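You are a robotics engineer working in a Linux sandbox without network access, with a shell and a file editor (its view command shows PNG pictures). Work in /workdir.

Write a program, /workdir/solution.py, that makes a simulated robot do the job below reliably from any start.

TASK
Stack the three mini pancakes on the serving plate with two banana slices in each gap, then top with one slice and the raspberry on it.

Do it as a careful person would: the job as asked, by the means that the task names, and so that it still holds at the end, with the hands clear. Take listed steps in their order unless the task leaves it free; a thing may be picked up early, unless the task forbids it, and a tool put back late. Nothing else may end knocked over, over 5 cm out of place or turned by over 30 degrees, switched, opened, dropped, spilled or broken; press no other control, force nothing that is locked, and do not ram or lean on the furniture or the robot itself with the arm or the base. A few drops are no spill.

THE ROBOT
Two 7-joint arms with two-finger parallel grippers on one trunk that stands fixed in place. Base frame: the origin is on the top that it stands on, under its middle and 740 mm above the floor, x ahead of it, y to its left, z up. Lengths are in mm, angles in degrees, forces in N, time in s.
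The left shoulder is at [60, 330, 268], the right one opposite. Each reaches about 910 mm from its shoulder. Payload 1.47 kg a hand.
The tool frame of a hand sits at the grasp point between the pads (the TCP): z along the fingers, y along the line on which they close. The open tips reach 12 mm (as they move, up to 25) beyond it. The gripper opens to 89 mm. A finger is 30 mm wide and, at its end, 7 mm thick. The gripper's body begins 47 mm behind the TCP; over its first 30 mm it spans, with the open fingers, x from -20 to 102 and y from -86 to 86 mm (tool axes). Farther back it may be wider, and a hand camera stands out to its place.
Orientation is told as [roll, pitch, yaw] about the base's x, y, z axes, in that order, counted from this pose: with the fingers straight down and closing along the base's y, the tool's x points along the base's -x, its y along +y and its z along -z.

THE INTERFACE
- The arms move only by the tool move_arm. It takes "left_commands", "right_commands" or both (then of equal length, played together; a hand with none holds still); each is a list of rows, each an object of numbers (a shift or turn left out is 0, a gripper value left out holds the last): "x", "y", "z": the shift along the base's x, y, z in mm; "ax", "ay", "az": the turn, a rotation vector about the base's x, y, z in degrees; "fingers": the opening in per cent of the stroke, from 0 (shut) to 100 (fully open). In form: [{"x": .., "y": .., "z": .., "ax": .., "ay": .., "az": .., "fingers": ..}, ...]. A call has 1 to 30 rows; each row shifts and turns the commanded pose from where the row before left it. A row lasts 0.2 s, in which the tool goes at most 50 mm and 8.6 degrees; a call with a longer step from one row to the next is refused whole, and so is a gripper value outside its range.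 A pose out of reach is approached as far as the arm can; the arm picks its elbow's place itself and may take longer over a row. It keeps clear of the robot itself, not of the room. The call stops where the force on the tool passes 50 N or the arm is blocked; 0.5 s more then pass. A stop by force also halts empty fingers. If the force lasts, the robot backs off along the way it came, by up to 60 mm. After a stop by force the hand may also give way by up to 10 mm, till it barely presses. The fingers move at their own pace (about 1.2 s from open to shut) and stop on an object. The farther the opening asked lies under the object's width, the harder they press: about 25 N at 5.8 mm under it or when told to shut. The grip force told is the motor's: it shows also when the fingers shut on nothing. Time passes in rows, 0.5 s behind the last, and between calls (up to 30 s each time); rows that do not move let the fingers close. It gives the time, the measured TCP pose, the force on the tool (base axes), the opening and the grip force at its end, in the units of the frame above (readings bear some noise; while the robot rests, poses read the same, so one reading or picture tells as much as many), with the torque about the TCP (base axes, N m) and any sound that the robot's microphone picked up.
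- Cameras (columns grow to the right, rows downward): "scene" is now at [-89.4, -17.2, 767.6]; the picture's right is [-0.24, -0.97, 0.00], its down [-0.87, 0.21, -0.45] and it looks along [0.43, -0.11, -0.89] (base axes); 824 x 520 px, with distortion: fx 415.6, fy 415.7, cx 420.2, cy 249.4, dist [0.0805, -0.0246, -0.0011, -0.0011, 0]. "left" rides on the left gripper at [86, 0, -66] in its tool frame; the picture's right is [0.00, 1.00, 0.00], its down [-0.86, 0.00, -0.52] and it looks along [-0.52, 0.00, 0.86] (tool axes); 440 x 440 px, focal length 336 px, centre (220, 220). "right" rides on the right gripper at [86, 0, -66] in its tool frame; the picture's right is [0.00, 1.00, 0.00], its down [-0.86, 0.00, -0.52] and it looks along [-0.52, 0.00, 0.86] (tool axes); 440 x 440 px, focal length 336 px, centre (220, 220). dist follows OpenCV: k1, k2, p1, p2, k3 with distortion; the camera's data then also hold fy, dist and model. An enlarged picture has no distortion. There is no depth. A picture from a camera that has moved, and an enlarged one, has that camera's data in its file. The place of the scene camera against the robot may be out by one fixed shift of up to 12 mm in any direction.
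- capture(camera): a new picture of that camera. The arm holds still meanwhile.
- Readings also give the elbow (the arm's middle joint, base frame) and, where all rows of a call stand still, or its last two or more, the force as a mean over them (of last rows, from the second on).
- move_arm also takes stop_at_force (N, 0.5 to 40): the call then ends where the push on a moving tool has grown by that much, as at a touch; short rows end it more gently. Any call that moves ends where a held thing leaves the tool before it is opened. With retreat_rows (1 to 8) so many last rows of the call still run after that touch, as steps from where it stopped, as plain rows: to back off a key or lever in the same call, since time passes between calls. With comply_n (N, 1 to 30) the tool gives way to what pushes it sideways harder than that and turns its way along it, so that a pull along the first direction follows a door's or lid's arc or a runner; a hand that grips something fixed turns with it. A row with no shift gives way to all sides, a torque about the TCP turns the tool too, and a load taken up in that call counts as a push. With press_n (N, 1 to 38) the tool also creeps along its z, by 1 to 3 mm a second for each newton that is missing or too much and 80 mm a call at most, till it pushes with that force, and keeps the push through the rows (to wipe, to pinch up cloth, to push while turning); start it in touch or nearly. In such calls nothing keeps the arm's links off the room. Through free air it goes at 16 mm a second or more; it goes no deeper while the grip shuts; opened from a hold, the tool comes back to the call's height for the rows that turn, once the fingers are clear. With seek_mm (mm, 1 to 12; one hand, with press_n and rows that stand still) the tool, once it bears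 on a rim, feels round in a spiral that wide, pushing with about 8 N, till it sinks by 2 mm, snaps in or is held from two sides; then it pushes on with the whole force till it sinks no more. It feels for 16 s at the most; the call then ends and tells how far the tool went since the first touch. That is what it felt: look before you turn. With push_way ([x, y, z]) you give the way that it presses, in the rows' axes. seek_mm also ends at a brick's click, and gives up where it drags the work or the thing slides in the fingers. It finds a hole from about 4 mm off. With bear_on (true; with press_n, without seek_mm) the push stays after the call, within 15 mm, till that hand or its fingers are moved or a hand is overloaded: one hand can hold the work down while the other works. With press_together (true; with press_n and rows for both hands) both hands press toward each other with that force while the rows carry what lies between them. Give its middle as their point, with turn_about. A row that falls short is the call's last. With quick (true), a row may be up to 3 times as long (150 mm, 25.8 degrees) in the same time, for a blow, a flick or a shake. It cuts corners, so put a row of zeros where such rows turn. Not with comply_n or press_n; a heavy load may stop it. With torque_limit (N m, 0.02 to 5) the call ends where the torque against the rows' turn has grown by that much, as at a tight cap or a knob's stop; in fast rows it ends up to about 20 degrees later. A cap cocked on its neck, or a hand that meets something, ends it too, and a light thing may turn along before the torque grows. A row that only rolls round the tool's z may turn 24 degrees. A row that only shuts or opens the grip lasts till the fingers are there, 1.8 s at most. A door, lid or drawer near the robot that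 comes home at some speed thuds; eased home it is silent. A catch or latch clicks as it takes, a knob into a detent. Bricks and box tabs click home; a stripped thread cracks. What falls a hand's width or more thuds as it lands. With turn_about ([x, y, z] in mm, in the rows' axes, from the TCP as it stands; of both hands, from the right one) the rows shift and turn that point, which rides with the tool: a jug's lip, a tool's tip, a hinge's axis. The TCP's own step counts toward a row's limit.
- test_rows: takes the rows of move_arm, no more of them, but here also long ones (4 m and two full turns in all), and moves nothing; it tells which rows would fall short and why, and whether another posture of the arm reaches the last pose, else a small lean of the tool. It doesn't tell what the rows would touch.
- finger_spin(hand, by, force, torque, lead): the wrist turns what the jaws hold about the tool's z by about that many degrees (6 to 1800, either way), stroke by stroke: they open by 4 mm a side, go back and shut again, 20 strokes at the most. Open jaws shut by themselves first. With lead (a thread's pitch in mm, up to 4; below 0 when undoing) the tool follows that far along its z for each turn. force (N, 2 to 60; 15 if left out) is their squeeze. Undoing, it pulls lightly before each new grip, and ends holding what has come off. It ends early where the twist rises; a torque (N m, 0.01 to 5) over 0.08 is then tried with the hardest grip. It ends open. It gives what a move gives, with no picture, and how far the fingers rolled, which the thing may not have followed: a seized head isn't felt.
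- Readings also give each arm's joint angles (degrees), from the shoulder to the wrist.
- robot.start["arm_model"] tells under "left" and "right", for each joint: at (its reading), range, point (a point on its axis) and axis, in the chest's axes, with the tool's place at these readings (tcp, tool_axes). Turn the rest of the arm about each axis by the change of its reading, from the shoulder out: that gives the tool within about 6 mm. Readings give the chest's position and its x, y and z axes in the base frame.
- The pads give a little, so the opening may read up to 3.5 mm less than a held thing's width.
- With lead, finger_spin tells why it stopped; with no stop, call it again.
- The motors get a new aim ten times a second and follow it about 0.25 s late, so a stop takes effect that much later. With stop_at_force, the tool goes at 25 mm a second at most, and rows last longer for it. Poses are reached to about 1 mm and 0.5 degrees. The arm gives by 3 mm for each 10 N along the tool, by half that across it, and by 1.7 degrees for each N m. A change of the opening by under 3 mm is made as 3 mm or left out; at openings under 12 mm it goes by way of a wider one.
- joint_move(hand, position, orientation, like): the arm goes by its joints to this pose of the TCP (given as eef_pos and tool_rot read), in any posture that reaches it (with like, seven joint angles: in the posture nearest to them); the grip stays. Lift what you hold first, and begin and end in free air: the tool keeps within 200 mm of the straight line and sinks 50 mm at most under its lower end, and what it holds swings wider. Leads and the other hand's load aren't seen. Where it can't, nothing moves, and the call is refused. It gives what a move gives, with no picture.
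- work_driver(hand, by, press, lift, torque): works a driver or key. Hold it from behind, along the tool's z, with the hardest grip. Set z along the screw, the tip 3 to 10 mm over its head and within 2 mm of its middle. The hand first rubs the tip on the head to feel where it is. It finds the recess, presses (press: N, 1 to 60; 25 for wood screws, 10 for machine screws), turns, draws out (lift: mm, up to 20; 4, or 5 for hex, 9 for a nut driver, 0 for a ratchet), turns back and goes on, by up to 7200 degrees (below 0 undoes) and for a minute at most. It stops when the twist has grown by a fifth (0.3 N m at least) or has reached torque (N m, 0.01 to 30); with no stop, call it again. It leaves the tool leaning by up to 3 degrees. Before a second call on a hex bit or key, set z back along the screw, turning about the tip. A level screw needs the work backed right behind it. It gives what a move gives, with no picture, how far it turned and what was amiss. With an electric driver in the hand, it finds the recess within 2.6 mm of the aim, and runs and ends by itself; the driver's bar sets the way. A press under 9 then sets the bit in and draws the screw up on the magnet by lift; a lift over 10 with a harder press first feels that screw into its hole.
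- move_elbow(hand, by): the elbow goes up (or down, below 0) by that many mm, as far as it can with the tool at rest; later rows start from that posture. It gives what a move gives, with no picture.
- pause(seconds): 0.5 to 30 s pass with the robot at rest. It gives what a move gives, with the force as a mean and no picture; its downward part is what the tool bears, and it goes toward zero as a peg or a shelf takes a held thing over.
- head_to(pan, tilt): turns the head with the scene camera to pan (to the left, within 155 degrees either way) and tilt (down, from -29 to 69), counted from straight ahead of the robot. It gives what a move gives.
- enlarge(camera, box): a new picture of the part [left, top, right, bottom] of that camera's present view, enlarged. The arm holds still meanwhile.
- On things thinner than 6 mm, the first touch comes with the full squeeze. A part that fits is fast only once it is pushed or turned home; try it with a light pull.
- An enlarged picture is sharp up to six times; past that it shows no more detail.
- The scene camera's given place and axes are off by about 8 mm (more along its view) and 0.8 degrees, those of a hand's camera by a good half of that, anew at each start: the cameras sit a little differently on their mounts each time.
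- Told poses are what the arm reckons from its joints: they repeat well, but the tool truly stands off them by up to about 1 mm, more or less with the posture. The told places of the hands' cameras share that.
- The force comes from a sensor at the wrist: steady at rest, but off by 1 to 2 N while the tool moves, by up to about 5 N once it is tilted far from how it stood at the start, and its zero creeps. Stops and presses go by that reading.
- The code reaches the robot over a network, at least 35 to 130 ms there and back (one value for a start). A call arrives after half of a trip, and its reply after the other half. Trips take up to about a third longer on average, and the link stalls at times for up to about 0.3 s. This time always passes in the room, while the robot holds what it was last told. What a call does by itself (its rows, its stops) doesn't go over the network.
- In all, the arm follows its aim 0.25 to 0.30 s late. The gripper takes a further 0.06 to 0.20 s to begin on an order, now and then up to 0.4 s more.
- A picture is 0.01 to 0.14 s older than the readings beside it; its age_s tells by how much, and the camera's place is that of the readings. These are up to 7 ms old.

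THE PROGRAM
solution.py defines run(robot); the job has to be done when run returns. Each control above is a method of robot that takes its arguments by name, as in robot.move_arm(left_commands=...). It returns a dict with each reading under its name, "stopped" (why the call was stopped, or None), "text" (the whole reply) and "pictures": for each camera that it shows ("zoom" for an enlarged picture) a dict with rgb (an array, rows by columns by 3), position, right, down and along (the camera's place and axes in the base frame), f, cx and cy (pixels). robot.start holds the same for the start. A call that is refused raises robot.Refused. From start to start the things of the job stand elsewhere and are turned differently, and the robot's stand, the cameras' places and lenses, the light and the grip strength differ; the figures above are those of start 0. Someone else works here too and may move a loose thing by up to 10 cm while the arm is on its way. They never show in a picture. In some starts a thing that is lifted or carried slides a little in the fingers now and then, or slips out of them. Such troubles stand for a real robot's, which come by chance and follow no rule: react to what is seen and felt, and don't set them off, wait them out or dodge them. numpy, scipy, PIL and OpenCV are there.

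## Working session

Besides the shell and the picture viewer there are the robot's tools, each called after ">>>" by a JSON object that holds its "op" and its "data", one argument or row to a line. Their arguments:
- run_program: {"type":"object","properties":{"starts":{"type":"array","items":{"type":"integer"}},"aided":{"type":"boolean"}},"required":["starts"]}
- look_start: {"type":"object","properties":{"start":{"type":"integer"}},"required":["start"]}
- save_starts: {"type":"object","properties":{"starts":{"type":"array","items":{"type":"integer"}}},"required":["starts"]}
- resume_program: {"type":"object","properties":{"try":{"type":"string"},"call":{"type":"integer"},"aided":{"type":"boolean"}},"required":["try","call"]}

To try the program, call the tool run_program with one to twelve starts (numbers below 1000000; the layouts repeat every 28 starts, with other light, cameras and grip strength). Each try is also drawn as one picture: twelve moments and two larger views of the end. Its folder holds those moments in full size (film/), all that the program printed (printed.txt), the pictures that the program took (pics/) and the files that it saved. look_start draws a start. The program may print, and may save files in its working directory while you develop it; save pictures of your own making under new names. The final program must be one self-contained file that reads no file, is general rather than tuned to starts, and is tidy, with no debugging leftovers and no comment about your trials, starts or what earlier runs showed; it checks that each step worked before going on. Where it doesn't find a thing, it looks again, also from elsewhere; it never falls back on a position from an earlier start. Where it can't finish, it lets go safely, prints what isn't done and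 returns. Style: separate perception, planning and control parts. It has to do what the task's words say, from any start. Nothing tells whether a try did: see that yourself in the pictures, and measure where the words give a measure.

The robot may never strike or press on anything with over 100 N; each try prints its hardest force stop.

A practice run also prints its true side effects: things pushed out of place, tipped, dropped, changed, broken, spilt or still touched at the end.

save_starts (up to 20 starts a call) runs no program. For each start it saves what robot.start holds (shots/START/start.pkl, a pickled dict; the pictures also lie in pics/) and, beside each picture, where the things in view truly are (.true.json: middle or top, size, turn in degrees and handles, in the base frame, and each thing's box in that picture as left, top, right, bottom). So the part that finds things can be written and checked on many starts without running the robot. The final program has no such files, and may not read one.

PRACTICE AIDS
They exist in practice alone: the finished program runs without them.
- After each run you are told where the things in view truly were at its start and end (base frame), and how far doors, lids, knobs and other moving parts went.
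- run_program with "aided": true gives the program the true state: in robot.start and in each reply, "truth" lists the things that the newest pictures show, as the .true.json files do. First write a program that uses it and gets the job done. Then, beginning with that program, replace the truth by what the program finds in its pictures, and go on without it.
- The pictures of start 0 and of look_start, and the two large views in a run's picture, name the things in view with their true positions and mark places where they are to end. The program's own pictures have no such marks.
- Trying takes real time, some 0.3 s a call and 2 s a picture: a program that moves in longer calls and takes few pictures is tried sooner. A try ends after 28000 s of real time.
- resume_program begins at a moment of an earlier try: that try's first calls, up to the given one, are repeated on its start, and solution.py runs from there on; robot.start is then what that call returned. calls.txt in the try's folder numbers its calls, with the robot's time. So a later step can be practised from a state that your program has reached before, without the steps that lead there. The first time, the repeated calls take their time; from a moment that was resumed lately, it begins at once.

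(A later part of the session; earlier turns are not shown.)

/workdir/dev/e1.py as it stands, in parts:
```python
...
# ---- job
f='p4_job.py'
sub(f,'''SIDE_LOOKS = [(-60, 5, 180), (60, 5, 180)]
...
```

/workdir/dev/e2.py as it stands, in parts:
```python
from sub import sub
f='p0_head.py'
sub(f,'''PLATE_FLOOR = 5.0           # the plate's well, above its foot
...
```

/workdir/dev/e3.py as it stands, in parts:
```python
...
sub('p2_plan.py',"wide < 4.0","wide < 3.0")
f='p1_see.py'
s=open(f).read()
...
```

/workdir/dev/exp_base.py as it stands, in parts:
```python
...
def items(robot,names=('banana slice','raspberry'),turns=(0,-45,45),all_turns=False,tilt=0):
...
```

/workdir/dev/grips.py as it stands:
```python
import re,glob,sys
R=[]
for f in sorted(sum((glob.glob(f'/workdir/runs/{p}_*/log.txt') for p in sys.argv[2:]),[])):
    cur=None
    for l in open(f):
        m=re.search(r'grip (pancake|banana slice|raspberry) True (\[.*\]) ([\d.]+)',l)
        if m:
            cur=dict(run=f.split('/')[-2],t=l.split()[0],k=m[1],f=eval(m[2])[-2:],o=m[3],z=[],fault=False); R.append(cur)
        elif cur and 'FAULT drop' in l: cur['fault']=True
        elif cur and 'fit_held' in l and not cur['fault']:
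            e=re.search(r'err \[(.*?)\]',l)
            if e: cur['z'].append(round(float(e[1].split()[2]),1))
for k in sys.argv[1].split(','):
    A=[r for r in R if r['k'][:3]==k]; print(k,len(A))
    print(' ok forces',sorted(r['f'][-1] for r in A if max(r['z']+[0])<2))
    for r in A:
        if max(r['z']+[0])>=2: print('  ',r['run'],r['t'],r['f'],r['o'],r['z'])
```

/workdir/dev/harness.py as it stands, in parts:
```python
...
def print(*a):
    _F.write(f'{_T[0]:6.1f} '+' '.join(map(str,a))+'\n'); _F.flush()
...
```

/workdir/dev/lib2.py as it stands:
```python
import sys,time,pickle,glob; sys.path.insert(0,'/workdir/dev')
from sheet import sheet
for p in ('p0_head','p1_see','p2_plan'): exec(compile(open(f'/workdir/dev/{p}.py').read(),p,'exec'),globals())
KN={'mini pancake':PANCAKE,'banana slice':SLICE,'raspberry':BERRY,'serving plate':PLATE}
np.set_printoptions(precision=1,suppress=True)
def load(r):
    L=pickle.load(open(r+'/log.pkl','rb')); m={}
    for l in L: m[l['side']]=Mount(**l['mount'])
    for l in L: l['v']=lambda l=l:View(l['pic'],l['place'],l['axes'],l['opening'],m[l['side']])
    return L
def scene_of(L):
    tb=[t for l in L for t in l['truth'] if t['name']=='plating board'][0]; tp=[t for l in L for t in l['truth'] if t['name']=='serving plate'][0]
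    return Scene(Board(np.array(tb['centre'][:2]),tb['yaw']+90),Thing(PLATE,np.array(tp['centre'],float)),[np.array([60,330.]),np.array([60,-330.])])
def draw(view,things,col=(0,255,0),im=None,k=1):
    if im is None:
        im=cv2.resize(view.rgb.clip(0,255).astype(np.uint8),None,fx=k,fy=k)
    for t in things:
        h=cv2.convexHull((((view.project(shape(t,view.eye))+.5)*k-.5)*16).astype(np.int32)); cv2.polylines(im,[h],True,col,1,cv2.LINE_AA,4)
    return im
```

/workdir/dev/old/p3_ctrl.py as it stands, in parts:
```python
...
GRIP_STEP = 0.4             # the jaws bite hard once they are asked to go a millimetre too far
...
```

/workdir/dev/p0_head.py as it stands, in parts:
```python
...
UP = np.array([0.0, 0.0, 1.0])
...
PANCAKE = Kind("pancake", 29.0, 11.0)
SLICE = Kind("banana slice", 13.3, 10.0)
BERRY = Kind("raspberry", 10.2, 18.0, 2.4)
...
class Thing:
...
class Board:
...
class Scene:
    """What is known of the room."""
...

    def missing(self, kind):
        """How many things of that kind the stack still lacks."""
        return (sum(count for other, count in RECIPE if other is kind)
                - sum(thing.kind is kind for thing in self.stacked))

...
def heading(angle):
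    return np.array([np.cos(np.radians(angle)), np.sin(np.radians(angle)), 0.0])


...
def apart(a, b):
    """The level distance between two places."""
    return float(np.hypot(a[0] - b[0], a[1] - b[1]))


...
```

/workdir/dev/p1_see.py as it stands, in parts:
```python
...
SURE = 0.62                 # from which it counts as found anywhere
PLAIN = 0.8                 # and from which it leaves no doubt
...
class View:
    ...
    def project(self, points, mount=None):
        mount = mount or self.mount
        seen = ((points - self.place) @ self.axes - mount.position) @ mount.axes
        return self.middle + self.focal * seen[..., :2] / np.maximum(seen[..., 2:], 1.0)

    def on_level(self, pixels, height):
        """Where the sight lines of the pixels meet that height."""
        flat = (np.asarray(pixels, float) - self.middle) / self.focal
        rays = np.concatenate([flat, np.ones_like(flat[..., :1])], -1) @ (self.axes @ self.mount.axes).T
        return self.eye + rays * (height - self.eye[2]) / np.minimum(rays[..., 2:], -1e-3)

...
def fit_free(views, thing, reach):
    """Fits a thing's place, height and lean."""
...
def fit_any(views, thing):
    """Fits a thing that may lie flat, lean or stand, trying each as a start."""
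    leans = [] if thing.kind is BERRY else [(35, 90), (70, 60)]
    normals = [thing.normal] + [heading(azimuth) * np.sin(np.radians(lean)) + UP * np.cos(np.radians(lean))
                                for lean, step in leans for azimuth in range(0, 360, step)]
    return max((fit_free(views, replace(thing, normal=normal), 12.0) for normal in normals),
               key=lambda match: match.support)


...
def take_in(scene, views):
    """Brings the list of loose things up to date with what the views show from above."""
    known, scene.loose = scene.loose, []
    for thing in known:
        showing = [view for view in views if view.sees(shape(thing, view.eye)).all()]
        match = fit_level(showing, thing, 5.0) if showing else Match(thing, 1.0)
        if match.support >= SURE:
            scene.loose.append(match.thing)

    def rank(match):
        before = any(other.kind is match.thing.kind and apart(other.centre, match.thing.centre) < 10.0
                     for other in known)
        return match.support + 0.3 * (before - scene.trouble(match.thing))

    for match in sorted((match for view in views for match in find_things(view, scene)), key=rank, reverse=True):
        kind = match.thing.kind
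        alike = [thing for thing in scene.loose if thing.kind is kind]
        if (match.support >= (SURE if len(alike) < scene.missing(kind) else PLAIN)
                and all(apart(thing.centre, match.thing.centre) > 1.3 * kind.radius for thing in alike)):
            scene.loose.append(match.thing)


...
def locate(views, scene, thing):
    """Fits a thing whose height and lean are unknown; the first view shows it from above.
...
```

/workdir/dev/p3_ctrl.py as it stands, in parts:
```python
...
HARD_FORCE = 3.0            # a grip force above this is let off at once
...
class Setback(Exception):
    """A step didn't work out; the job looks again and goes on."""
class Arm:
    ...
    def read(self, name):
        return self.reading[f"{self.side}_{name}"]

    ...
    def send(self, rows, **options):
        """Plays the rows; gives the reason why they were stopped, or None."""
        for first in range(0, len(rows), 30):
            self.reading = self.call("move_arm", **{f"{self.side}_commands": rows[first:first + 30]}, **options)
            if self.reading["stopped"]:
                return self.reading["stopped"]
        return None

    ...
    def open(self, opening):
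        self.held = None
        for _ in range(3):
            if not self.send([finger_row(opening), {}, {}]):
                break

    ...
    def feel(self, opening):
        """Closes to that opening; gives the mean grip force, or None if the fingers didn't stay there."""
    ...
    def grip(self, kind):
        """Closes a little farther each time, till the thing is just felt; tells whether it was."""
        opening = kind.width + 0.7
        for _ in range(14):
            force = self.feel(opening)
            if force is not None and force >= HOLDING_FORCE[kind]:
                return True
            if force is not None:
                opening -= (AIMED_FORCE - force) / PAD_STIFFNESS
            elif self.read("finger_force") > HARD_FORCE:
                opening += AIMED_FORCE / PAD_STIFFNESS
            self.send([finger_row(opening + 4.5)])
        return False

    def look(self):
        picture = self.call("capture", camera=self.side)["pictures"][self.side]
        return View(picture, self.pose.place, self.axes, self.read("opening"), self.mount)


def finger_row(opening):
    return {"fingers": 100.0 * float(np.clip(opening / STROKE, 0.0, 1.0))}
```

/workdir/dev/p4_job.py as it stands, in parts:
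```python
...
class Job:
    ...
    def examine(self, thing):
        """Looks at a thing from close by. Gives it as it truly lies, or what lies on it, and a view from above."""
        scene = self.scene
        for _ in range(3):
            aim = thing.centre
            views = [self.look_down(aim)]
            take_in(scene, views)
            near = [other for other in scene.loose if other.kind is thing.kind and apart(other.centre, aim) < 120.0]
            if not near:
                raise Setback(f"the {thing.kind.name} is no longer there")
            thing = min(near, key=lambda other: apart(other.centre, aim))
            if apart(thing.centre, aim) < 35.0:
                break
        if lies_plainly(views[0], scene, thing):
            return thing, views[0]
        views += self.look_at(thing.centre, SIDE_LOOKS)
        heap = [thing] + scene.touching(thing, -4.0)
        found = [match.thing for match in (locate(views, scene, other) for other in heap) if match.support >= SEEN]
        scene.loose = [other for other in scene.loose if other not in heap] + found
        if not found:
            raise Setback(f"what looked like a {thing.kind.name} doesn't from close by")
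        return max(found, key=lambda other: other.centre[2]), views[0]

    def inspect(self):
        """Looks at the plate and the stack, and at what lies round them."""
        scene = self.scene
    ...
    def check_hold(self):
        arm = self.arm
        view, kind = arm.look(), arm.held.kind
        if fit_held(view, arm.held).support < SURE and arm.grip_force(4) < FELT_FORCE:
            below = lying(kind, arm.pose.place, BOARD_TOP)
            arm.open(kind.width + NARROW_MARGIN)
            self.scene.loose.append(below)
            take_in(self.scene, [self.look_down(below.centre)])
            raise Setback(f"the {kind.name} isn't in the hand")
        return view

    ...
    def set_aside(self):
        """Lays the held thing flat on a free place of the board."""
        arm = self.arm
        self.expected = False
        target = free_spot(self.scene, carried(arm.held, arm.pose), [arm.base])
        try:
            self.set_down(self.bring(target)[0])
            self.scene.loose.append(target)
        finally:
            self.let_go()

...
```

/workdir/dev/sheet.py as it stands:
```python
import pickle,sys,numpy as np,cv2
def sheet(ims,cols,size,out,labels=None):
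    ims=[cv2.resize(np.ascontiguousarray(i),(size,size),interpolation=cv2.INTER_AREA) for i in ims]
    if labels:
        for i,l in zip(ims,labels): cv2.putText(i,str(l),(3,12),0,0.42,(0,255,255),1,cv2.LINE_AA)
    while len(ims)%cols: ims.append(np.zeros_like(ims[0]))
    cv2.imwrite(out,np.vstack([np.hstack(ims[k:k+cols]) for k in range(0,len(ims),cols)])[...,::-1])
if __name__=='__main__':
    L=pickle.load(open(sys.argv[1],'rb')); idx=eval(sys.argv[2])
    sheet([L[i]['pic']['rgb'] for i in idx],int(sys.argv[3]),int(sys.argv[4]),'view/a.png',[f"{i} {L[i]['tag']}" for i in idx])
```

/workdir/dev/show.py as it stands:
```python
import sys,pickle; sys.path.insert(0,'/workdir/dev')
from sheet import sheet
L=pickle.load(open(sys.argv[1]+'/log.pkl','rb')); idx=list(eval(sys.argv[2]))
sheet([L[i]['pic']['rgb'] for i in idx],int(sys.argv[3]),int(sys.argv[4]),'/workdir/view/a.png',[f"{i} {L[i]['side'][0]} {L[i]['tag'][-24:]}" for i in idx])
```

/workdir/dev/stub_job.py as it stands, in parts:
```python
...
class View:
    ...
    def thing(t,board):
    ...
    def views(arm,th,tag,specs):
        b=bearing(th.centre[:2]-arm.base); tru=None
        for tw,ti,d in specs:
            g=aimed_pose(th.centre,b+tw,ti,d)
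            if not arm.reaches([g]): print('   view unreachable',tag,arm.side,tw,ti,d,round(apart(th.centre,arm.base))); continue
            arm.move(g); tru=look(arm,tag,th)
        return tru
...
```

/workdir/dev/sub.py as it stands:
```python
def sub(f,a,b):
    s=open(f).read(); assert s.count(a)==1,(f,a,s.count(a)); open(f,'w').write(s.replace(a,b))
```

```bash
cd /workdir && ./brief.sh '026_start12' | head -70
```

```text
== /workdir/runs/026_start12
   0.0 faults [(2, ('way', 26, 224)), (5, ('plate', 83, 175)), (6, ('top', 11, 152))]
 169.2    FAULT drop banana slice ('way', 26, 224) [271.7 237.4  78.3]
 173.4    fit_held img 28 sup 0.00 slide [-1.4  0.  -0. ] pitch 1 believed err [16.3 28.5 54.3] tilt 180
 179.7 Looking again: the banana slice isn't in the hand.
 185.0    placed? banana slice 0.00 [ 1.9 10.7  0. ]
 196.5    locate img 32+3 <ban [256.6 232.7  24.2] lean 1 err [-0.4 -0.3  0.2] tilt 180> sup 0.78
 357.4    FAULT ('plate', 83, 175)
 357.4    unreachable left advance/stack/bring
      (x3)
 362.8    still_there False img 59 stack banana slice 0.00 [ 0.  -2.7  0. ] err [-83.2   7.7   0. ] tilt 0
 362.8    still_there False img 59 stack banana slice 0.00 [ 7.6 -4.9  0. ] err [-70.9  34.5   0. ] tilt 0
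 362.8    still_there False img 59 stack pancake 0.00 [4.5 3.5 0. ] err [ 27.  -43.4 -63.5] tilt 0
 366.1    follow_plate 82.71
 436.4    FAULT drop banana slice ('top', 11, 152) [297.1 255.4 120.6]
 440.6    fit_held img 69 sup 0.00 slide [10.7 -0.2 -0. ] pitch 1 believed err [11.2 -4.2 42.6] tilt 0
 446.7 Looking again: the banana slice isn't in the hand.
 451.7    placed? banana slice 0.94 [-11.1   4.2   0. ]
 463.9    locate img 73+3 <ban [296.5 256.   56. ] lean 0 err [-0.5  0.   0. ] tilt 0> sup 0.94
      (x2)
 463.9 Looking again: the hand can't get at the banana slice.
 477.9    locate img 76+3 <ban [296.4 256.1  56. ] lean 0 err [-0.6  0.1  0. ] tilt 0> sup 0.94
 477.9    locate img 76+3 <ban [296.4 256.1  56. ] lean 0 err [-0.6  0.1  0. ] tilt 0> sup 0.95
 477.9 Looking again: the hand can't get at the banana slice.
 491.9    locate img 79+3 <ban [296.4 256.2  56. ] lean 0 err [-0.6  0.2  0. ] tilt 0> sup 0.92
 491.9 Looking again: the hand can't get at the banana slice.
 534.4    follow_plate 1.57
 611.2    follow_plate 1.78
 651.6    follow_plate 1.76
 694.0    follow_plate 1.71
 727.8    follow_plate 1.64
 769.3    follow_plate 1.86
 806.8    follow_plate 1.99
 908.4    follow_plate 1.63
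      (x2)
1008.1    follow_plate 1.81
1058.1    follow_plate 1.63
1104.2    follow_plate 1.71
1151.1    follow_plate 1.64
1195.9    follow_plate 2.07
      (x2)
1329.2    follow_plate 1.93
1365.7    follow_plate 1.60
1441.8    follow_plate 1.78
1487.4    follow_plate 1.51
1525.1 Not done: the stack still lacks 1 x pancake, 3 x banana slice, 1 x raspberry.
```

```bash
cd /workdir && grep -h " grip " runs/026_*/log.txt | cut -c8-150 | sort | awk '{print}' | grep pancake; python3 dev/grips.py pan,ban,ras 026 | head -30
```

```text
   grip pancake True [0.0, 0.03, 0.07, 0.1, 0.63, 0.43, 0.73] 56.3
   grip pancake True [0.0, 0.03, 0.1, 0.07, 0.57, 0.6, 0.5, 0.23, 0.93] 56.0
   grip pancake True [0.0, 0.07, 0.0, 0.07, 0.7] 57.1
   grip pancake True [0.0, 0.07, 0.03, 0.03, 0.43, 0.4, 0.53, 0.6, 0.7] 56.0
   grip pancake True [0.0, 0.07, 0.17, 0.07, 0.07, 0.13, 1.17] 56.3
   grip pancake True [0.0, 0.1, 0.03, 0.07, 0.13, 0.33, 0.63, 0.8] 56.0
   grip pancake True [0.0, 0.13, 0.1, 0.07, 0.8] 57.3
   grip pancake True [0.0, 0.17, 0.1, 0.03, 0.47, 0.53, 0.63, 0.93] 56.8
   grip pancake True [0.03, 0.0, 0.03, 0.03, 0.03, 0.77] 56.7
   grip pancake True [0.03, 0.0, 0.1, 0.07, 0.47, 0.43, 1.0] 56.4
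   grip pancake True [0.03, 0.0, 0.1, 0.1, 0.03, 0.03, 0.9] 56.3
   grip pancake True [0.03, 0.03, 0.03, 0.1, 0.5, 0.27, 0.07, 0.57, 0.9] 56.7
   grip pancake True [0.03, 0.03, 0.03, 0.17, 0.77] 57.2
   grip pancake True [0.03, 0.03, 0.07, 0.0, 0.03, 0.07, 0.9] 56.3
   grip pancake True [0.03, 0.03, 0.07, 0.03, 0.77] 57.0
   grip pancake True [0.03, 0.03, 0.07, 0.07, 0.1, 0.1, 0.6, 0.83] 56.4
   grip pancake True [0.03, 0.03, 0.1, 0.03, 0.63, 0.53, 0.57, 0.4, 0.77] 56.0
   grip pancake True [0.03, 0.07, 0.0, 0.0, 0.37, 0.23, 1.0] 56.3
   grip pancake True [0.03, 0.07, 0.03, 0.1, 0.03, 0.03, 0.93] 56.3
   grip pancake True [0.03, 0.07, 0.07, 0.0, 0.07, 0.37, 0.03, 0.0, 1.07] 56.1
   grip pancake True [0.03, 0.07, 0.07, 0.07, 0.1, 0.07, 0.83] 56.3
   grip pancake True [0.03, 0.07, 0.07, 0.07, 0.37, 0.33, 0.63, 0.23, 0.77] 56.3
   grip pancake True [0.03, 0.07, 0.07, 0.1, 0.57, 0.73] 57.3
   grip pancake True [0.03, 0.07, 0.13, 0.1, 0.03, 0.03, 0.97] 56.3
   grip pancake True [0.03, 0.1, 0.03, 0.07, 0.37, 0.03, 0.97] 56.3
   grip pancake True [0.03, 0.1, 0.07, 0.07, 0.7] 57.0
   grip pancake True [0.03, 0.1, 0.2, 0.23, 0.03, 0.43, 0.77] 57.0
   grip pancake True [0.07, 0.0, 0.03, 0.03, 0.6, 0.43, 0.93] 56.7
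   grip pancake True [0.07, 0.0, 0.03, 0.13, 0.13, 0.0, 0.73] 56.0
   grip pancake True [0.07, 0.0, 0.07, 0.03, 0.07, 0.03, 0.93] 56.4
   grip pancake True [0.07, 0.0, 0.07, 0.03, 0.67] 57.0
   grip pancake True [0.07, 0.0, 0.1, 0.13, 0.7] 57.0
   grip pancake True [0.07, 0.0, 0.13, 0.07, 0.13, 0.03, 0.57, 0.83] 56.7
   grip pancake True [0.07, 0.03, 0.0, 0.07, 0.7] 57.0
   grip pancake True [0.07, 0.03, 0.03, 0.13, 0.4, 0.53, 0.47, 0.53, 0.93] 56.0
   grip pancake True [0.07, 0.03, 0.07, 0.0, 0.13, 0.7] 56.7
   grip pancake True [0.07, 0.03, 0.07, 0.03, 0.23, 0.33, 0.53, ('EV', 0.6, 56.3), 0.67] 56.3
   grip pancake True [0.07, 0.03, 0.07, 0.07, 0.4, 0.5, 0.5, 0.5, 0.83] 56.0
   grip pancake True [0.07, 0.07, 0.0, 0.03, 0.1, 0.13, 0.83] 56.4
   grip pancake True [0.07, 0.07, 0.0, 0.1, 0.07, 1.17] 56.7
   grip pancake True [0.07, 0.07, 0.03, 0.03, 0.17, 0.07, 0.8] 56.3
   grip pancake True [0.07, 0.07, 0.03, 0.07, 0.03, 0.5, 0.8] 57.0
   grip pancake True [0.07, 0.07, 0.03, 0.07, 0.5, 0.37, 0.37, ('EV', 12.3, 54.2), 0.73] 56.7
   grip pancake True [0.07, 0.07, 0.03, 0.07, 0.93] 57.4
   grip pancake True [0.07, 0.07, 0.03, 0.1, 0.8] 57.2
   grip pancake True [0.07, 0.07, 0.07, 0.03, 0.93] 56.7
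   grip pancake True [0.07, 0.07, 0.07, 0.1, 0.27, 0.47, 0.67] 56.3
   grip pancake True [0.07, 0.07, 0.07, 0.1, 0.43, 0.5, 0.6, 0.67] 56.7
   grip pancake True [0.07, 0.07, 0.07, 0.1, 0.8] 57.0
   grip pancake True [0.07, 0.1, 0.03, 0.03, 0.4, 0.77] 57.3
   grip pancake True [0.07, 0.1, 0.03, 0.03, 0.47, 0.43, 0.3, ('EV', 0.0, 56.3), ('EV', 13.0, 53.2), 0.53, 0.57, 0.5, 1.0] 54.9
   grip pancake True [0.07, 0.1, 0.07, 0.03, 0.5, 0.6, 0.6, 0.83] 56.7
   grip pancake True [0.07, 0.1, 0.1, 0.07, 0.2, 0.03, 0.87] 56.3
   grip pancake True [0.07, 0.13, 0.03, 0.03, 0.87] 56.7
   grip pancake True [0.1, 0.03, 0.0, 0.0, 0.07, 0.03, 0.87] 56.4
   grip pancake True [0.1, 0.03, 0.03, 0.07, 0.63, 0.53, 0.83] 56.4
   grip pancake True [0.1, 0.03, 0.07, 0.0, 0.1, 0.03, 1.1] 56.4
   grip pancake True [0.1, 0.03, 0.07, 0.07, 0.23, 0.43, 0.77] 56.3
   grip pancake True [0.1, 0.07, 0.0, 0.13, 0.0, 0.67] 56.8
   grip pancake True [0.1, 0.07, 0.03, 0.07, 0.03, 0.5, 0.17, 1.33] 56.4
   grip pancake True [0.1, 0.07, 0.03, 0.07, 0.47, 0.4, 0.77] 56.8
   grip pancake True [0.1, 0.07, 0.03, 0.1, 0.67] 57.0
   grip pancake True [0.1, 0.07, 0.07, 0.0, 0.07, 0.93] 56.7
   grip pancake True [0.1, 0.07, 0.07, 0.03, 0.07, 0.07, 0.73] 56.3
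   grip pancake True [0.1, 0.07, 0.07, 0.1, 0.47, 0.4, 0.53, 0.57, 0.6, 0.77] 56.4
   grip pancake True [0.1, 0.07, 0.07, 0.1, 0.6, 0.63, 0.47, 0.47, 1.0] 56.4
   grip pancake True [0.1, 0.07, 0.13, 0.0, 0.17, 0.07, 0.57, 0.73] 56.8
   grip pancake True [0.13, 0.03, 0.07, 0.07, 0.23, 0.07, 0.7] 56.3
   grip pancake True [0.13, 0.07, 0.03, 0.03, 0.0, 0.03, 0.83] 56.3
   grip pancake True [0.13, 0.07, 0.03, 0.07, 0.87] 57.3
   grip pancake True [0.13, 0.07, 0.07, 0.07, 0.7] 57.1
   grip pancake True [0.17, 0.07, 0.07, 0.07, 0.03, 0.57, 0.6, 0.9] 56.3
pan 72
 ok forces [0.67, 0.67, 0.67, 0.67, 0.67, 0.67, 0.7, 0.7, 0.7, 0.7, 0.7, 0.7, 0.7, 0.7, 0.73, 0.73, 0.73, 0.73, 0.77, 0.77, 0.77, 0.77, 0.77, 0.77, 0.77, 0.77, 0.77, 0.77, 0.8, 0.8, 0.8, 0.8, 0.8, 0.8, 0.83, 0.83, 0.83, 0.83, 0.83, 0.83, 0.83, 0.83, 0.87, 0.87, 0.87, 0.87, 0.9, 0.9, 0.9, 0.9, 0.93, 0.93, 0.93, 0.93, 0.93, 0.93, 0.93, 0.93, 0.93, 0.97, 0.97, 1.0, 1.0, 1.0, 1.0, 1.07, 1.1, 1.17, 1.17, 1.33]
   026_start14 214.5 [0.57, 0.73] 56.8 [0.1, 1.8, 2.3]
   026_start27 1890.5 [0.0, 0.73] 56.0 [0.2, 1.4, 2.1]
ban 82
 ok forces [0.37, 0.37, 0.37, 0.37, 0.37, 0.4, 0.4, 0.4, 0.4, 0.4, 0.43, 0.43, 0.43, 0.43, 0.43, 0.43, 0.43, 0.43, 0.47, 0.47, 0.47, 0.47, 0.5, 0.5, 0.5, 0.5, 0.5, 0.5, 0.5, 0.5, 0.5, 0.53, 0.53, 0.53, 0.53, 0.53, 0.57, 0.57, 0.57, 0.57, 0.57, 0.57, 0.57, 0.57, 0.6, 0.6, 0.6, 0.6, 0.63, 0.63, 0.63, 0.67, 0.67, 0.67, 0.67, 0.67, 0.7, 0.7, 0.7, 0.7, 0.7, 0.73, 0.73, 0.77, 0.77, 0.77, 0.77, 0.8, 0.8, 0.8, 0.8, 0.8, 0.87, 0.87, 0.9, 0.9, 0.93, 0.97, 0.97, 1.0, 1.1, 1.17]
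ras 6
 ok forces [0.37, 0.37, 0.53, 0.6, 0.8, 0.93]
```

```bash
cd /workdir && grep -h " grip " runs/026_*/log.txt | cut -c8-150 | grep -v pancake | grep EV; grep -h " grip " runs/026_*/log.txt | grep -vc pancake;  grep -h " grip " runs/02[45]_*/log.txt | cut -c8-150 | grep EV; grep -h " grip " runs/02[45]_*/log.txt | wc -l; diff dev/old/p3_ctrl.py dev/p3_ctrl.py | head -80
```

```text
89
191
7,8c7,9
< HOLDING_FORCE = {PANCAKE: 0.3, SLICE: 0.18, BERRY: 0.18}
< GRIP_STEP = 0.4             # the jaws bite hard once they are asked to go a millimetre too far
---
> HOLDING_FORCE = {PANCAKE: 0.65, SLICE: 0.35, BERRY: 0.35}
> AIMED_FORCE = 1.0           # no more, as the jaws bite hard once they are asked to go a millimetre too far
> PAD_STIFFNESS = 2.4         # in N for each mm
32a34
>         self.blocked = False
104c106,107
<         if stopped or miss > 6.0:
---
>         self.blocked = bool(stopped) or miss > 6.0
>         if self.blocked:
124,127d126
<     def raise_elbow(self):
<         if self.swivel > 60.0:
<             self.reading = self.call("move_elbow", hand=self.side, by=300.0)
< 
129,130c128,130
<         """Draws the hand back and up from the far side of the table, and parks it."""
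<         self.move(self.pose.shifted([min(330.0 - self.pose.place[0], 0.0), 0.0, 0.0]).raised(300.0))
---
>         """Parks the hand; from the far side of the table, it is first drawn back and up."""
>         if self.pose.place[0] > 340.0 and not self.blocked:
>             self.move(self.pose.shifted([330.0 - self.pose.place[0], 0.0, 0.0]).raised(300.0))
163,164c163
<         force = float(np.mean(forces))
<         return self.grip_force(4) if FELT_FORCE <= force < 2 * FELT_FORCE else force
---
>         return float(np.mean(forces))
169c168
<         for _ in range(13):
---
>         for _ in range(14):
174c173
<                 opening -= GRIP_STEP
---
>                 opening -= (AIMED_FORCE - force) / PAD_STIFFNESS
176c175
<                 opening += GRIP_STEP
---
>                 opening += AIMED_FORCE / PAD_STIFFNESS
```

```bash
cd /workdir && ./brief.sh '026_start7' | head -60; ./brief.sh '026_start26' | head -40
```

```text
== /workdir/runs/026_start7
   0.0 faults [(1, ('off', 11, 230)), (8, ('top', 23, 118)), (9, ('plate', 30, 81))]
 138.9    FAULT ('off', 11, 230) pancake
 154.6    placed? pancake 0.95 [-7.1 -7.5  0. ]
 167.2    locate img 25+3 <pan [ 302.3 -188.2   24.5] lean 0 err [ 0.3 -0.2 -0.5] tilt 0> sup 0.92
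 537.1    locate img 76+3 <pan [221.  339.5  15.3] lean 25 err [-0.   0.5 -0.7] tilt 24> sup 0.94
 574.4    fit_held img 80 sup 0.97 slide [4.1 0.4 0. ] pitch 5 believed err [-0.4 -4.4  1.2] tilt 21
 578.6    fit_held img 81 sup 1.00 slide [4.2 0.5 0. ] pitch 5 believed err [-4.4  1.8 -0.8] tilt 4
 580.2    fit_held img 82 sup 0.97 slide [ 4.3  0.6 -0. ] pitch 5 believed err [-4.2  1.5 -1.5] tilt 4
 646.3    FAULT drop pancake ('top', 23, 118) [ 299.1 -159.1  127.5]
 650.8    fit_held img 89 sup 0.00 slide [-2.4 -0.   0. ] pitch 0 believed err [-6.1  8.5 63.3] tilt 0
 670.5 Looking again: the pancake isn't in the hand.
 685.3    placed? pancake 0.00 [ 5.6 -8.5  0. ]
 714.8    locate img 94+3 <pan [ 282.8 -115.7   30.9] lean 17 err [-0.2  0.3 -0.1] tilt 165> sup 0.97
 807.9    locate img 103+3 <ban [ 330.6 -182.8   56. ] lean 0 err [-0.4  0.2  0. ] tilt 0> sup 0.96
 807.9    locate img 103+3 <pan [ 310.1 -180.7   24.5] lean 0 err [ 0.1  0.3 -0.5] tilt 0> sup 0.40
 832.5    fit_held img 107 sup 0.86 slide [-0.8 -0.1  0. ] pitch 14 believed err [-0.1  0.5  0.4] tilt 0
 864.1    locate img 112+3 <pan [ 315.3 -188.6   45.5] lean 0 err [0.3 0.4 0.5] tilt 0> sup 0.71
 864.1    locate img 112+3 <ban [ 300.  -194.5   56. ] lean 0 err [0.  0.5 0. ] tilt 0> sup 0.87
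 924.4    locate img 121+3 <pan [ 315.5 -188.4   45.5] lean 0 err [0.5 0.6 0.5] tilt 0> sup 0.89
 964.6    fit_held img 126 sup 0.67 slide [-3.6 -1.8 -0. ] pitch 15 believed err [0.9 0.2 1.9] tilt 0
 995.0    locate img 130+3 <ban [ 322.6 -172.    35. ] lean 0 err [-0.4 -0.   0. ] tilt 0> sup 0.94
1054.9    locate img 139+3 <pan [ 309.9 -180.8   24.1] lean 0 err [-0.1  0.2 -0.9] tilt 0> sup 0.80
1054.9    locate img 139+3 <ban [ 298.5 -189.6   35. ] lean 0 err [-0.5  0.4  0. ] tilt 0> sup 0.91
1091.6    fit_held img 143 sup 0.55 slide [-1.   0.1  0. ] pitch 23 believed err [ 1.3 -0.1  0.5] tilt 1
1141.3    locate img 148+3 <pan [ 309.9 -180.8   24.5] lean 0 err [-0.1  0.2 -0.5] tilt 0> sup 0.96
1245.3    FAULT ('plate', 30, 81)
1248.2    still_there False img 160 stack plate 0.11 [3.8 0.3 0. ] err [ 4.5 29.7  0. ] tilt 0
1250.7    follow_plate 29.72
1607.6    locate img 208+3 <ban [ 264.6 -542.7   11.8] lean 34 err [ 0.6  0.3 -0.2] tilt 33> sup 0.93
1764.2 Done: the stack is complete.
== /workdir/runs/026_start26
   0.0 faults [(1, ('off', 11, 197)), (4, ('way', 48, 41)), (6, ('top', 6, 160))]
 139.0    FAULT ('off', 11, 197) pancake
 153.1    placed? pancake 0.92 [-9.9 -4.2  0. ]
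 165.4    locate img 25+3 <pan [ 252.6 -196.9   24.5] lean 0 err [-0.4  0.1 -0.5] tilt 0> sup 0.92
 306.2    fit_held img 45 sup 1.00 slide [-1.3  0.2 -0. ] pitch 10 believed err [ 0.5  0.9 -0.2] tilt 0
 332.2    locate img 48+3 <ban [ 386.3 -374.5   19.4] lean 0 err [0.3 0.5 0.4] tilt 0> sup 0.95
 361.6    FAULT drop banana slice ('way', 48, 41) [ 262.3 -259.8   79.9]
 366.6    fit_held img 53 sup 0.26 slide [-12.  -0.  -0.] pitch 1 believed err [-45.6  27.3  51.2] tilt 9
 373.6 Looking again: the banana slice isn't in the hand.
 379.0    placed? banana slice 0.00 [-2.3  1.6  0. ]
 391.7    locate img 57+3 <ban [ 266.  -248.4   26.1] lean 9 err [-0.   0.6  0.1] tilt 9> sup 0.86
 521.3    FAULT drop pancake ('top', 6, 160) [ 258.8 -196.8  104.5]
 526.0    fit_held img 77 sup 0.00 slide [ 1.1  0.  -0. ] pitch 1 believed err [ 0.3  1.5 64.2] tilt 0
 542.3 Looking again: the pancake isn't in the hand.
 548.0    placed? pancake 0.00 [6.7 3.2 0. ]
 561.1    locate img 81+3 <ban [ 248.5 -180.2   35. ] lean 0 err [-0.5  0.8  0. ] tilt 0> sup 0.80
 569.9    STOP stopped in row 6 (right hand): the force on the tool changed by as much as was asked; the  advance/take/take/lower
 573.5    STOP stopped in row 2 (right hand): the force on the tool changed by as much as was asked; the  advance/take/take/lower
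 573.5    lower 7.2 [0.0, 0.5, 1.1]
 573.5 Looking again: the fingers met something beside the banana slice.
 585.4    locate img 85+3 <pan [ 242.5 -233.    32.4] lean 12 err [ 0.5 -0.  -0.6] tilt 10> sup 0.94
 644.2    locate img 94+3 <ban [ 247.7 -182.2   35. ] lean 0 err [-0.3  0.8  0. ] tilt 0> sup 0.80
 667.6    fit_held img 100 sup 0.72 slide [-1.3  0.1 -0. ] pitch 12 believed err [-0.2  0.5  0.4] tilt 0
 789.8 Looking again: the banana slice is no longer there.
 915.2    locate img 132+3 <pan [259.1 271.   19.5] lean 0 err [ 0.1 -0.  -0.5] tilt 0> sup 0.94
1063.3 Done: the stack is complete.
```

```bash
cd /workdir && ./brief.sh '026_start2' | head -40; ./brief.sh '026_start14' | head -30; ./brief.sh '026_start6' | head -25; ./brief.sh '026_start13' | head -25
```

```text
== /workdir/runs/026_start2
   0.0 faults [(1, ('plate', 63, 129)), (7, ('top', 6, 231)), (8, ('way', 17, 274))]
 114.9    FAULT ('plate', 63, 129)
 118.5    still_there False img 21 stack plate 0.00 [-0. -0.  0.] err [-39.3  48.7   0. ] tilt 0
 120.8    follow_plate 63.17
 253.9    grip banana slice False [0.03, 0.03, 0.07, 0.1, 0.03, 0.1, 0.07, 0.07, 0.1, 0.03, 0.1, 0.07, 0.07, 0.07] 26.0
 255.5 Looking again: the fingers don't feel the banana slice.
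 273.8    fit_held img 38 sup 0.86 slide [ 3.5  0.8 -0. ] pitch 18 believed err [-0.1  0.6 -0. ] tilt 0
 463.8    locate img 64+3 <pan [257.5 313.   19.5] lean 0 err [ 0.5 -0.  -0.5] tilt 0> sup 0.90
 505.0    FAULT drop pancake ('top', 6, 231) [ 310.1 -162.9  128.8]
 509.5    fit_held img 70 sup 0.00 slide [-2.4  0.1 -0. ] pitch 3 believed err [ 0.   0.1 64.1] tilt 0
 516.4 Looking again: the pancake isn't in the hand.
 521.9    placed? pancake 0.00 [-1.4 -2.2  0. ]
 535.2    locate img 74+3 <pan [ 289.9 -142.1   34.2] lean 25 err [ 0.9 -7.1 -7.8] tilt 47> sup 0.33
 535.2 Looking again: what looked like a pancake doesn't from close by.
 578.2    locate img 83+3 <pan [ 290.8 -141.8   34.5] lean 22 err [ 1.8 -6.8 -7.5] tilt 47> sup 0.36
 578.2 Looking again: what looked like a pancake doesn't from close by.
 624.9    locate img 92+3 <pan [ 288.9 -136.1   42.1] lean 48 err [-0.1 -1.1  0.1] tilt 47> sup 0.93
 749.9    FAULT drop pancake ('way', 17, 274) [ 285.1 -102.4  104.7]
 754.1    fit_held img 104 sup 0.00 slide [-0.  0.  0.] pitch 0 believed err [  2.2 -16.2  79.4] tilt 13
 760.8 Looking again: the pancake isn't in the hand.
 775.8    placed? pancake 0.00 [-0.9 -4.6  0. ]
 787.8    locate img 108+3 <pan [ 288.8 -108.3   30.6] lean 12 err [ 0.8 -0.3  0.6] tilt 13> sup 0.90
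 840.5    fit_held img 112 sup 0.84 slide [11.2 -0.6  0. ] pitch 6 believed err [-3.2  9.2  1.6] tilt 10
 843.0    fit_held img 113 sup 0.97 slide [11.2 -0.6  0. ] pitch 6 believed err [-5.4  7.9 -0.5] tilt 3
 845.2    fit_held img 114 sup 0.97 slide [11.2 -0.8 -0. ] pitch 6 believed err [-4.5  8.2 -0.3] tilt 2
 967.2    locate img 124+3 <ban [ 284.5 -537.7   12.6] lean 40 err [0.5 0.3 0.6] tilt 41> sup 0.97
1098.2 Done: the stack is complete.
== /workdir/runs/026_start14
   0.0 faults [(1, ('off', 8, 222)), (5, ('off', 11, 98)), (7, ('off', 7, 59))]
 144.5    FAULT ('off', 8, 222) pancake
 160.4    placed? pancake 0.93 [-4.6 -5.6  0. ]
 173.3    locate img 25+3 <pan [ 240.8 -128.1   24.5] lean 0 err [-0.2 -0.1 -0.5] tilt 0> sup 0.88
 225.8    STOP stopped in row 12 (right hand): the force on the tool changed by as much as was asked; the set_aside/set_down/lower
 425.5    FAULT ('off', 11, 98) pancake
 441.1    placed? pancake 0.92 [-1.3 11.3  0. ]
 461.0    locate img 62+3 <pan [ 244.  -110.3   45.5] lean 0 err [ 0.  -0.3  0.5] tilt 0> sup 0.97
 616.7    FAULT ('off', 7, 59) banana slice
 632.3    placed? banana slice 0.94 [3.7 5.9 0. ]
 644.8    locate img 85+3 <ban [ 259.1 -105.5   56. ] lean 0 err [ 0.1 -0.5  0. ] tilt 0> sup 0.91
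 699.2    locate img 94+3 <ban [287.6  15.7  19. ] lean 0 err [ 0.6 -0.3  0. ] tilt 0> sup 0.92
 953.2 Done: the stack is complete.
== /workdir/runs/026_start6
   0.0 faults [(1, ('off', 10, 8)), (6, ('top', 11, 208)), (7, ('way', 53, 26))]
 118.3    FAULT ('off', 10, 8) pancake
 132.6    placed? pancake 0.93 [9.7 1.2 0. ]
 151.3    locate img 25+3 <pan [ 254.6 -107.7   24.5] lean 0 err [-0.4  0.3 -0.5] tilt 0> sup 0.91
 280.9    fit_held img 44 sup 0.57 slide [-0.2 -0.1  0. ] pitch 3 believed err [-0.3  0.4  0.2] tilt 0
 420.6    FAULT drop banana slice ('top', 11, 208) [ 248.8 -107.3  124. ]
 424.9    fit_held img 66 sup 0.00 slide [0.7 0.  0. ] pitch 11 believed err [ 7.4  9.5 42.7] tilt 0
 431.5 Looking again: the banana slice isn't in the hand.
 437.0    placed? banana slice 0.90 [-7.2 -8.3  0. ]
 448.7    locate img 70+3 <ban [ 248.6 -107.1   56. ] lean 0 err [-0.4  0.9  0. ] tilt 0> sup 0.89
 516.8    FAULT drop banana slice ('way', 53, 26) [255.1 -21.4  92.9]
 521.4    fit_held img 82 sup 0.00 slide [-0.  0.  0.] pitch 0 believed err [-14.9  33.1  64. ] tilt 0
 535.5 Looking again: the banana slice isn't in the hand.
 540.7    placed? banana slice 0.00 [-1.7  5.9  0. ]
 569.5    fit_held img 89 sup 0.58 slide [ 0.4 -0.1  0. ] pitch 0 believed err [-0.6 -0.1  0.2] tilt 179
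 613.2    locate img 93+3 <ban [ 377.4 -335.4   19. ] lean 0 err [0.4 0.6 0. ] tilt 0> sup 0.89
 757.2    fit_held img 111 sup 0.69 slide [ 0.2  0.1 -0. ] pitch 3 believed err [ 0.6  0.1 -0.1] tilt 0
 817.9 Done: the stack is complete.
== /workdir/runs/026_start13
   0.0 faults [(6, ('way', 95, 84)), (7, ('way', 90, 343)), (8, ('top', 20, 355))]
 192.6    has_moved True img 33 banana slice 0.00 [0. 0. 0.] err [58.9 -9.5  0. ] tilt 0
 192.6 Looking again: the banana slice isn't where it was.
 360.5    FAULT drop banana slice ('way', 95, 84) [ 258.3 -291.6   77.5]
 365.8    fit_held img 58 sup 0.43 slide [-1.6 -0.1 -0. ] pitch 12 believed err [-25.1 -23.1  64. ] tilt 0
 375.1 Looking again: the banana slice isn't in the hand.
 382.6    placed? banana slice 0.00 [-8.1  6.4  0. ]
 411.1    FAULT drop banana slice ('way', 90, 343) [ 257.9 -291.8   82.1]
 416.3    fit_held img 65 sup 0.56 slide [ 5.1 -0.1  0. ] pitch 19 believed err [-17.3 -15.   64.2] tilt 0
 425.4 Looking again: the banana slice isn't in the hand.
 433.4    placed? banana slice 0.00 [-7.9  6.2  0. ]
 474.4    FAULT drop banana slice ('top', 20, 355) [ 218.5 -203.8  122.3]
 479.0    fit_held img 73 sup 0.44 slide [-1.8 -0.  -0. ] pitch 17 believed err [-24.4 -18.6  42.3] tilt 0
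 485.9 Looking again: the banana slice isn't in the hand.
 491.2    placed? banana slice 0.00 [-8.6  4.1  0. ]
 503.9    locate img 77+3 <ban [ 205.8 -202.3   24.6] lean 3 err [-0.2 -0.3  0.6] tilt 180> sup 0.81
 508.7    has_moved True img 80 banana slice 0.00 [1.8 0.6 0. ] err [-0.2 -0.3  0.6] tilt 180
 508.7 Looking again: the banana slice isn't where it was.
 527.5    locate img 81+3 <ban [ 205.6 -202.3   24.6] lean 3 err [-0.4 -0.3  0.6] tilt 180> sup 0.84
 642.7    locate img 97+3 <pan [234.5 287.7  19.5] lean 0 err [ 0.5 -0.3 -0.5] tilt 0> sup 0.94
 813.7 Done: the stack is complete.
```

```bash
cd /workdir/dev && cat > e5.py <<'EOF'
from sub import sub
f='p0_head.py'
sub(f,'''    def missing(self, kind):''','''    def twins(self, thing):
        """The entries for loose things that may well stand for the same thing."""
        return [other for other in self.loose if other.kind is thing.kind
                and apart(other.centre, thing.centre) < 1.3 * thing.kind.radius]

    def note(self, thing):
        """Lists a thing as loose, in place of older entries for it."""
        twins = self.twins(thing)
        self.loose = [other for other in self.loose if other not in twins] + [thing]

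    def missing(self, kind):''')
f='p1_see.py'
sub(f,'''            scene.loose.append(match.thing)

    def rank''','''            scene.note(match.thing)

    def rank''')
sub(f,'''        alike = [thing for thing in scene.loose if thing.kind is kind]
        if (match.support >= (SURE if len(alike) < scene.missing(kind) else PLAIN)
                and all(apart(thing.centre, match.thing.centre) > 1.3 * kind.radius for thing in alike)):
            scene.loose.append(match.thing)
''','''        lacking = sum(thing.kind is kind for thing in scene.loose) < scene.missing(kind)
        if match.support >= (SURE if lacking else PLAIN) and not scene.twins(match.thing):
            scene.note(match.thing)
''')
sub(f,'''            scene.loose.append(match.thing)
            return''','''            scene.note(match.thing)
            return''')
sub(f,'''    normals = [thing.normal] + [heading(azimuth) * np.sin(np.radians(lean)) + UP * np.cos(np.radians(lean))
                                for lean, step in leans for azimuth in range(0, 360, step)]
    return max((fit_free(views, replace(thing, normal=normal), 12.0) for normal in normals),
               key=lambda match: match.support)
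''','''    starts, pixel = [thing], views[0].project(thing.centre)
    for lean, azimuth in ((lean, azimuth) for lean, step in leans for azimuth in range(0, 360, step)):
        start = replace(thing, normal=heading(azimuth) * np.sin(np.radians(lean)) + UP * np.cos(np.radians(lean)))
        starts.append(replace(start, centre=views[0].on_level(pixel, thing.bottom + start.half_height - 7.0)))
    return max((fit_free(views, start, 12.0) for start in starts), key=lambda match: match.support)
''')
f='p4_job.py'
sub(f,'''        scene.loose = [other for other in scene.loose if other not in heap] + found
        if not found:
            raise Setback(f"what looked like a {thing.kind.name} doesn't from close by")
        return max(found, key=lambda other: other.centre[2]), views[0]
''','''        scene.loose = [other for other in scene.loose if other not in heap]
        for other in sorted(found, key=lambda other: other.centre[2]):
            scene.note(other)
        if not found:
            raise Setback(f"what looked like a {thing.kind.name} doesn't from close by")
        return scene.loose[-1], views[0]
''')
sub(f,"self.scene.loose.append(below)","self.scene.note(below)")
sub(f,"self.scene.loose.append(target)","self.scene.note(target)")
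f='p3_ctrl.py'
sub(f,'''HOLDING_FORCE = {PANCAKE: 0.65, SLICE: 0.35, BERRY: 0.35}
AIMED_FORCE = 1.0           # no more, as the jaws bite hard once they are asked to go a millimetre too far
PAD_STIFFNESS = 2.4         # in N for each mm
''','''GRIP_STEP = 0.35            # the jaws bite hard once they are asked to go a millimetre too far
HOLDING_FORCE = {PANCAKE: 0.65, SLICE: 0.35, BERRY: 0.35}
LEAST_FORCE = 0.25          # enough as well, if it was already felt a step before
''')
s=open(f).read()
a=s.index('        opening = kind.width + 0.7'); b=s.index('    def look(self)')
s=s[:a]+'''        opening, before = kind.width + 0.7, 0.0
        for _ in range(16):
            force = self.feel(opening)
            if force is None:
                opening += GRIP_STEP * (self.read("finger_force") > HARD_FORCE)
            elif force >= HOLDING_FORCE[kind] or min(force, before) >= LEAST_FORCE:
                return True
            else:
                opening, before = opening - GRIP_STEP, force
            self.send([finger_row(opening + 4.5)])
        return False

'''+s[b:]
open(f,'w').write(s)
EOF
python3 e5.py && cat > loc.py <<'EOF'
from lib2 import *
KI={k.name:k for k in KN.values()}; NM={v:k for k,v in KN.items()}
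T=lambda p:Thing(KI[p[0]],np.array(p[1]),np.array(p[2]))
for r in sorted(sum((glob.glob('/workdir/runs/'+a+'_*') for a in sys.argv[1:]),[])):
    L=load(r)
    for i,l in enumerate(L):
        for c in l.get('locate',[]):
            th=T(c['thing']); sc=Scene(Board(*c['board']),T(c['plate']),[np.array([60,330.]),np.array([60,-330.])],[T(x) for x in c['loose']]+[th],[[T(x) for x in y] for y in c['layers']])
            vs=[x['v']() for x in L[i+1-c['n']:i+1]]; m=locate(vs,sc,th)
            cs=[t for x in L[i+1-c['n']:i+1] for t in x['truth'] if t['name']==NM[th.kind]]
            t=min(cs,key=lambda t:np.linalg.norm(t['centre']-m.thing.centre)) if cs else None
            tl=min(t['tilt'],180-t['tilt']) if t else 0; e=m.thing.centre-t['centre'] if t else np.ones(3)*99
            bad=np.linalg.norm(e)>1.5 or (th.kind is not BERRY and abs(tl-m.thing.lean)>5) or m.support<.7
            if bad: print(r[-12:],i,th.kind.name[:3],m.thing.centre,'sup %.2f lean %.0f true %.0f'%(m.support,m.thing.lean,tl),e)
EOF
python3 loc.py 026; cd .. ; python3 dev/show.py runs/026_start13 "[77,78,79,80]" 4 400
```

```text
s/026_start2 76 pan [ 290.1 -137.9   44. ] sup 0.36 lean 55 true 47 [ 1.1 -2.9  2. ]
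s/026_start2 85 pan [ 290.3 -138.9   45. ] sup 0.37 lean 57 true 47 [ 1.3 -3.9  3. ]
s/026_start7 105 pan [ 310.1 -180.7   24.5] sup 0.40 lean 0 true 0 [ 0.1  0.3 -0.5]
```

View /workdir/view/a.png

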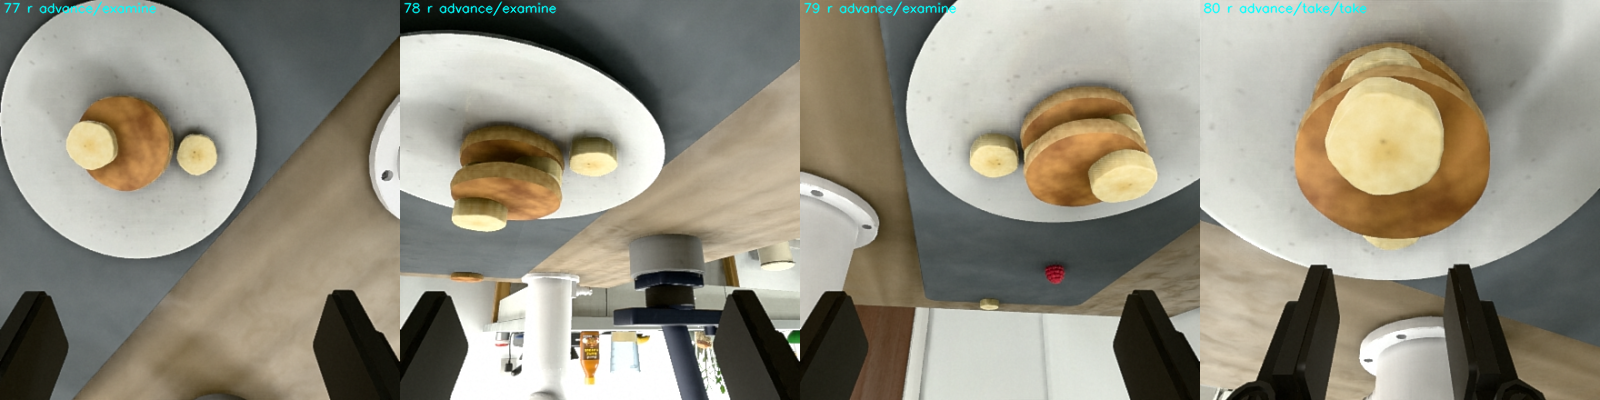

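```bash
cd /workdir; python3 dev/show.py runs/026_start2 "[74,75,76,92,93,94]" 3 440
```

```text
(no output)
```

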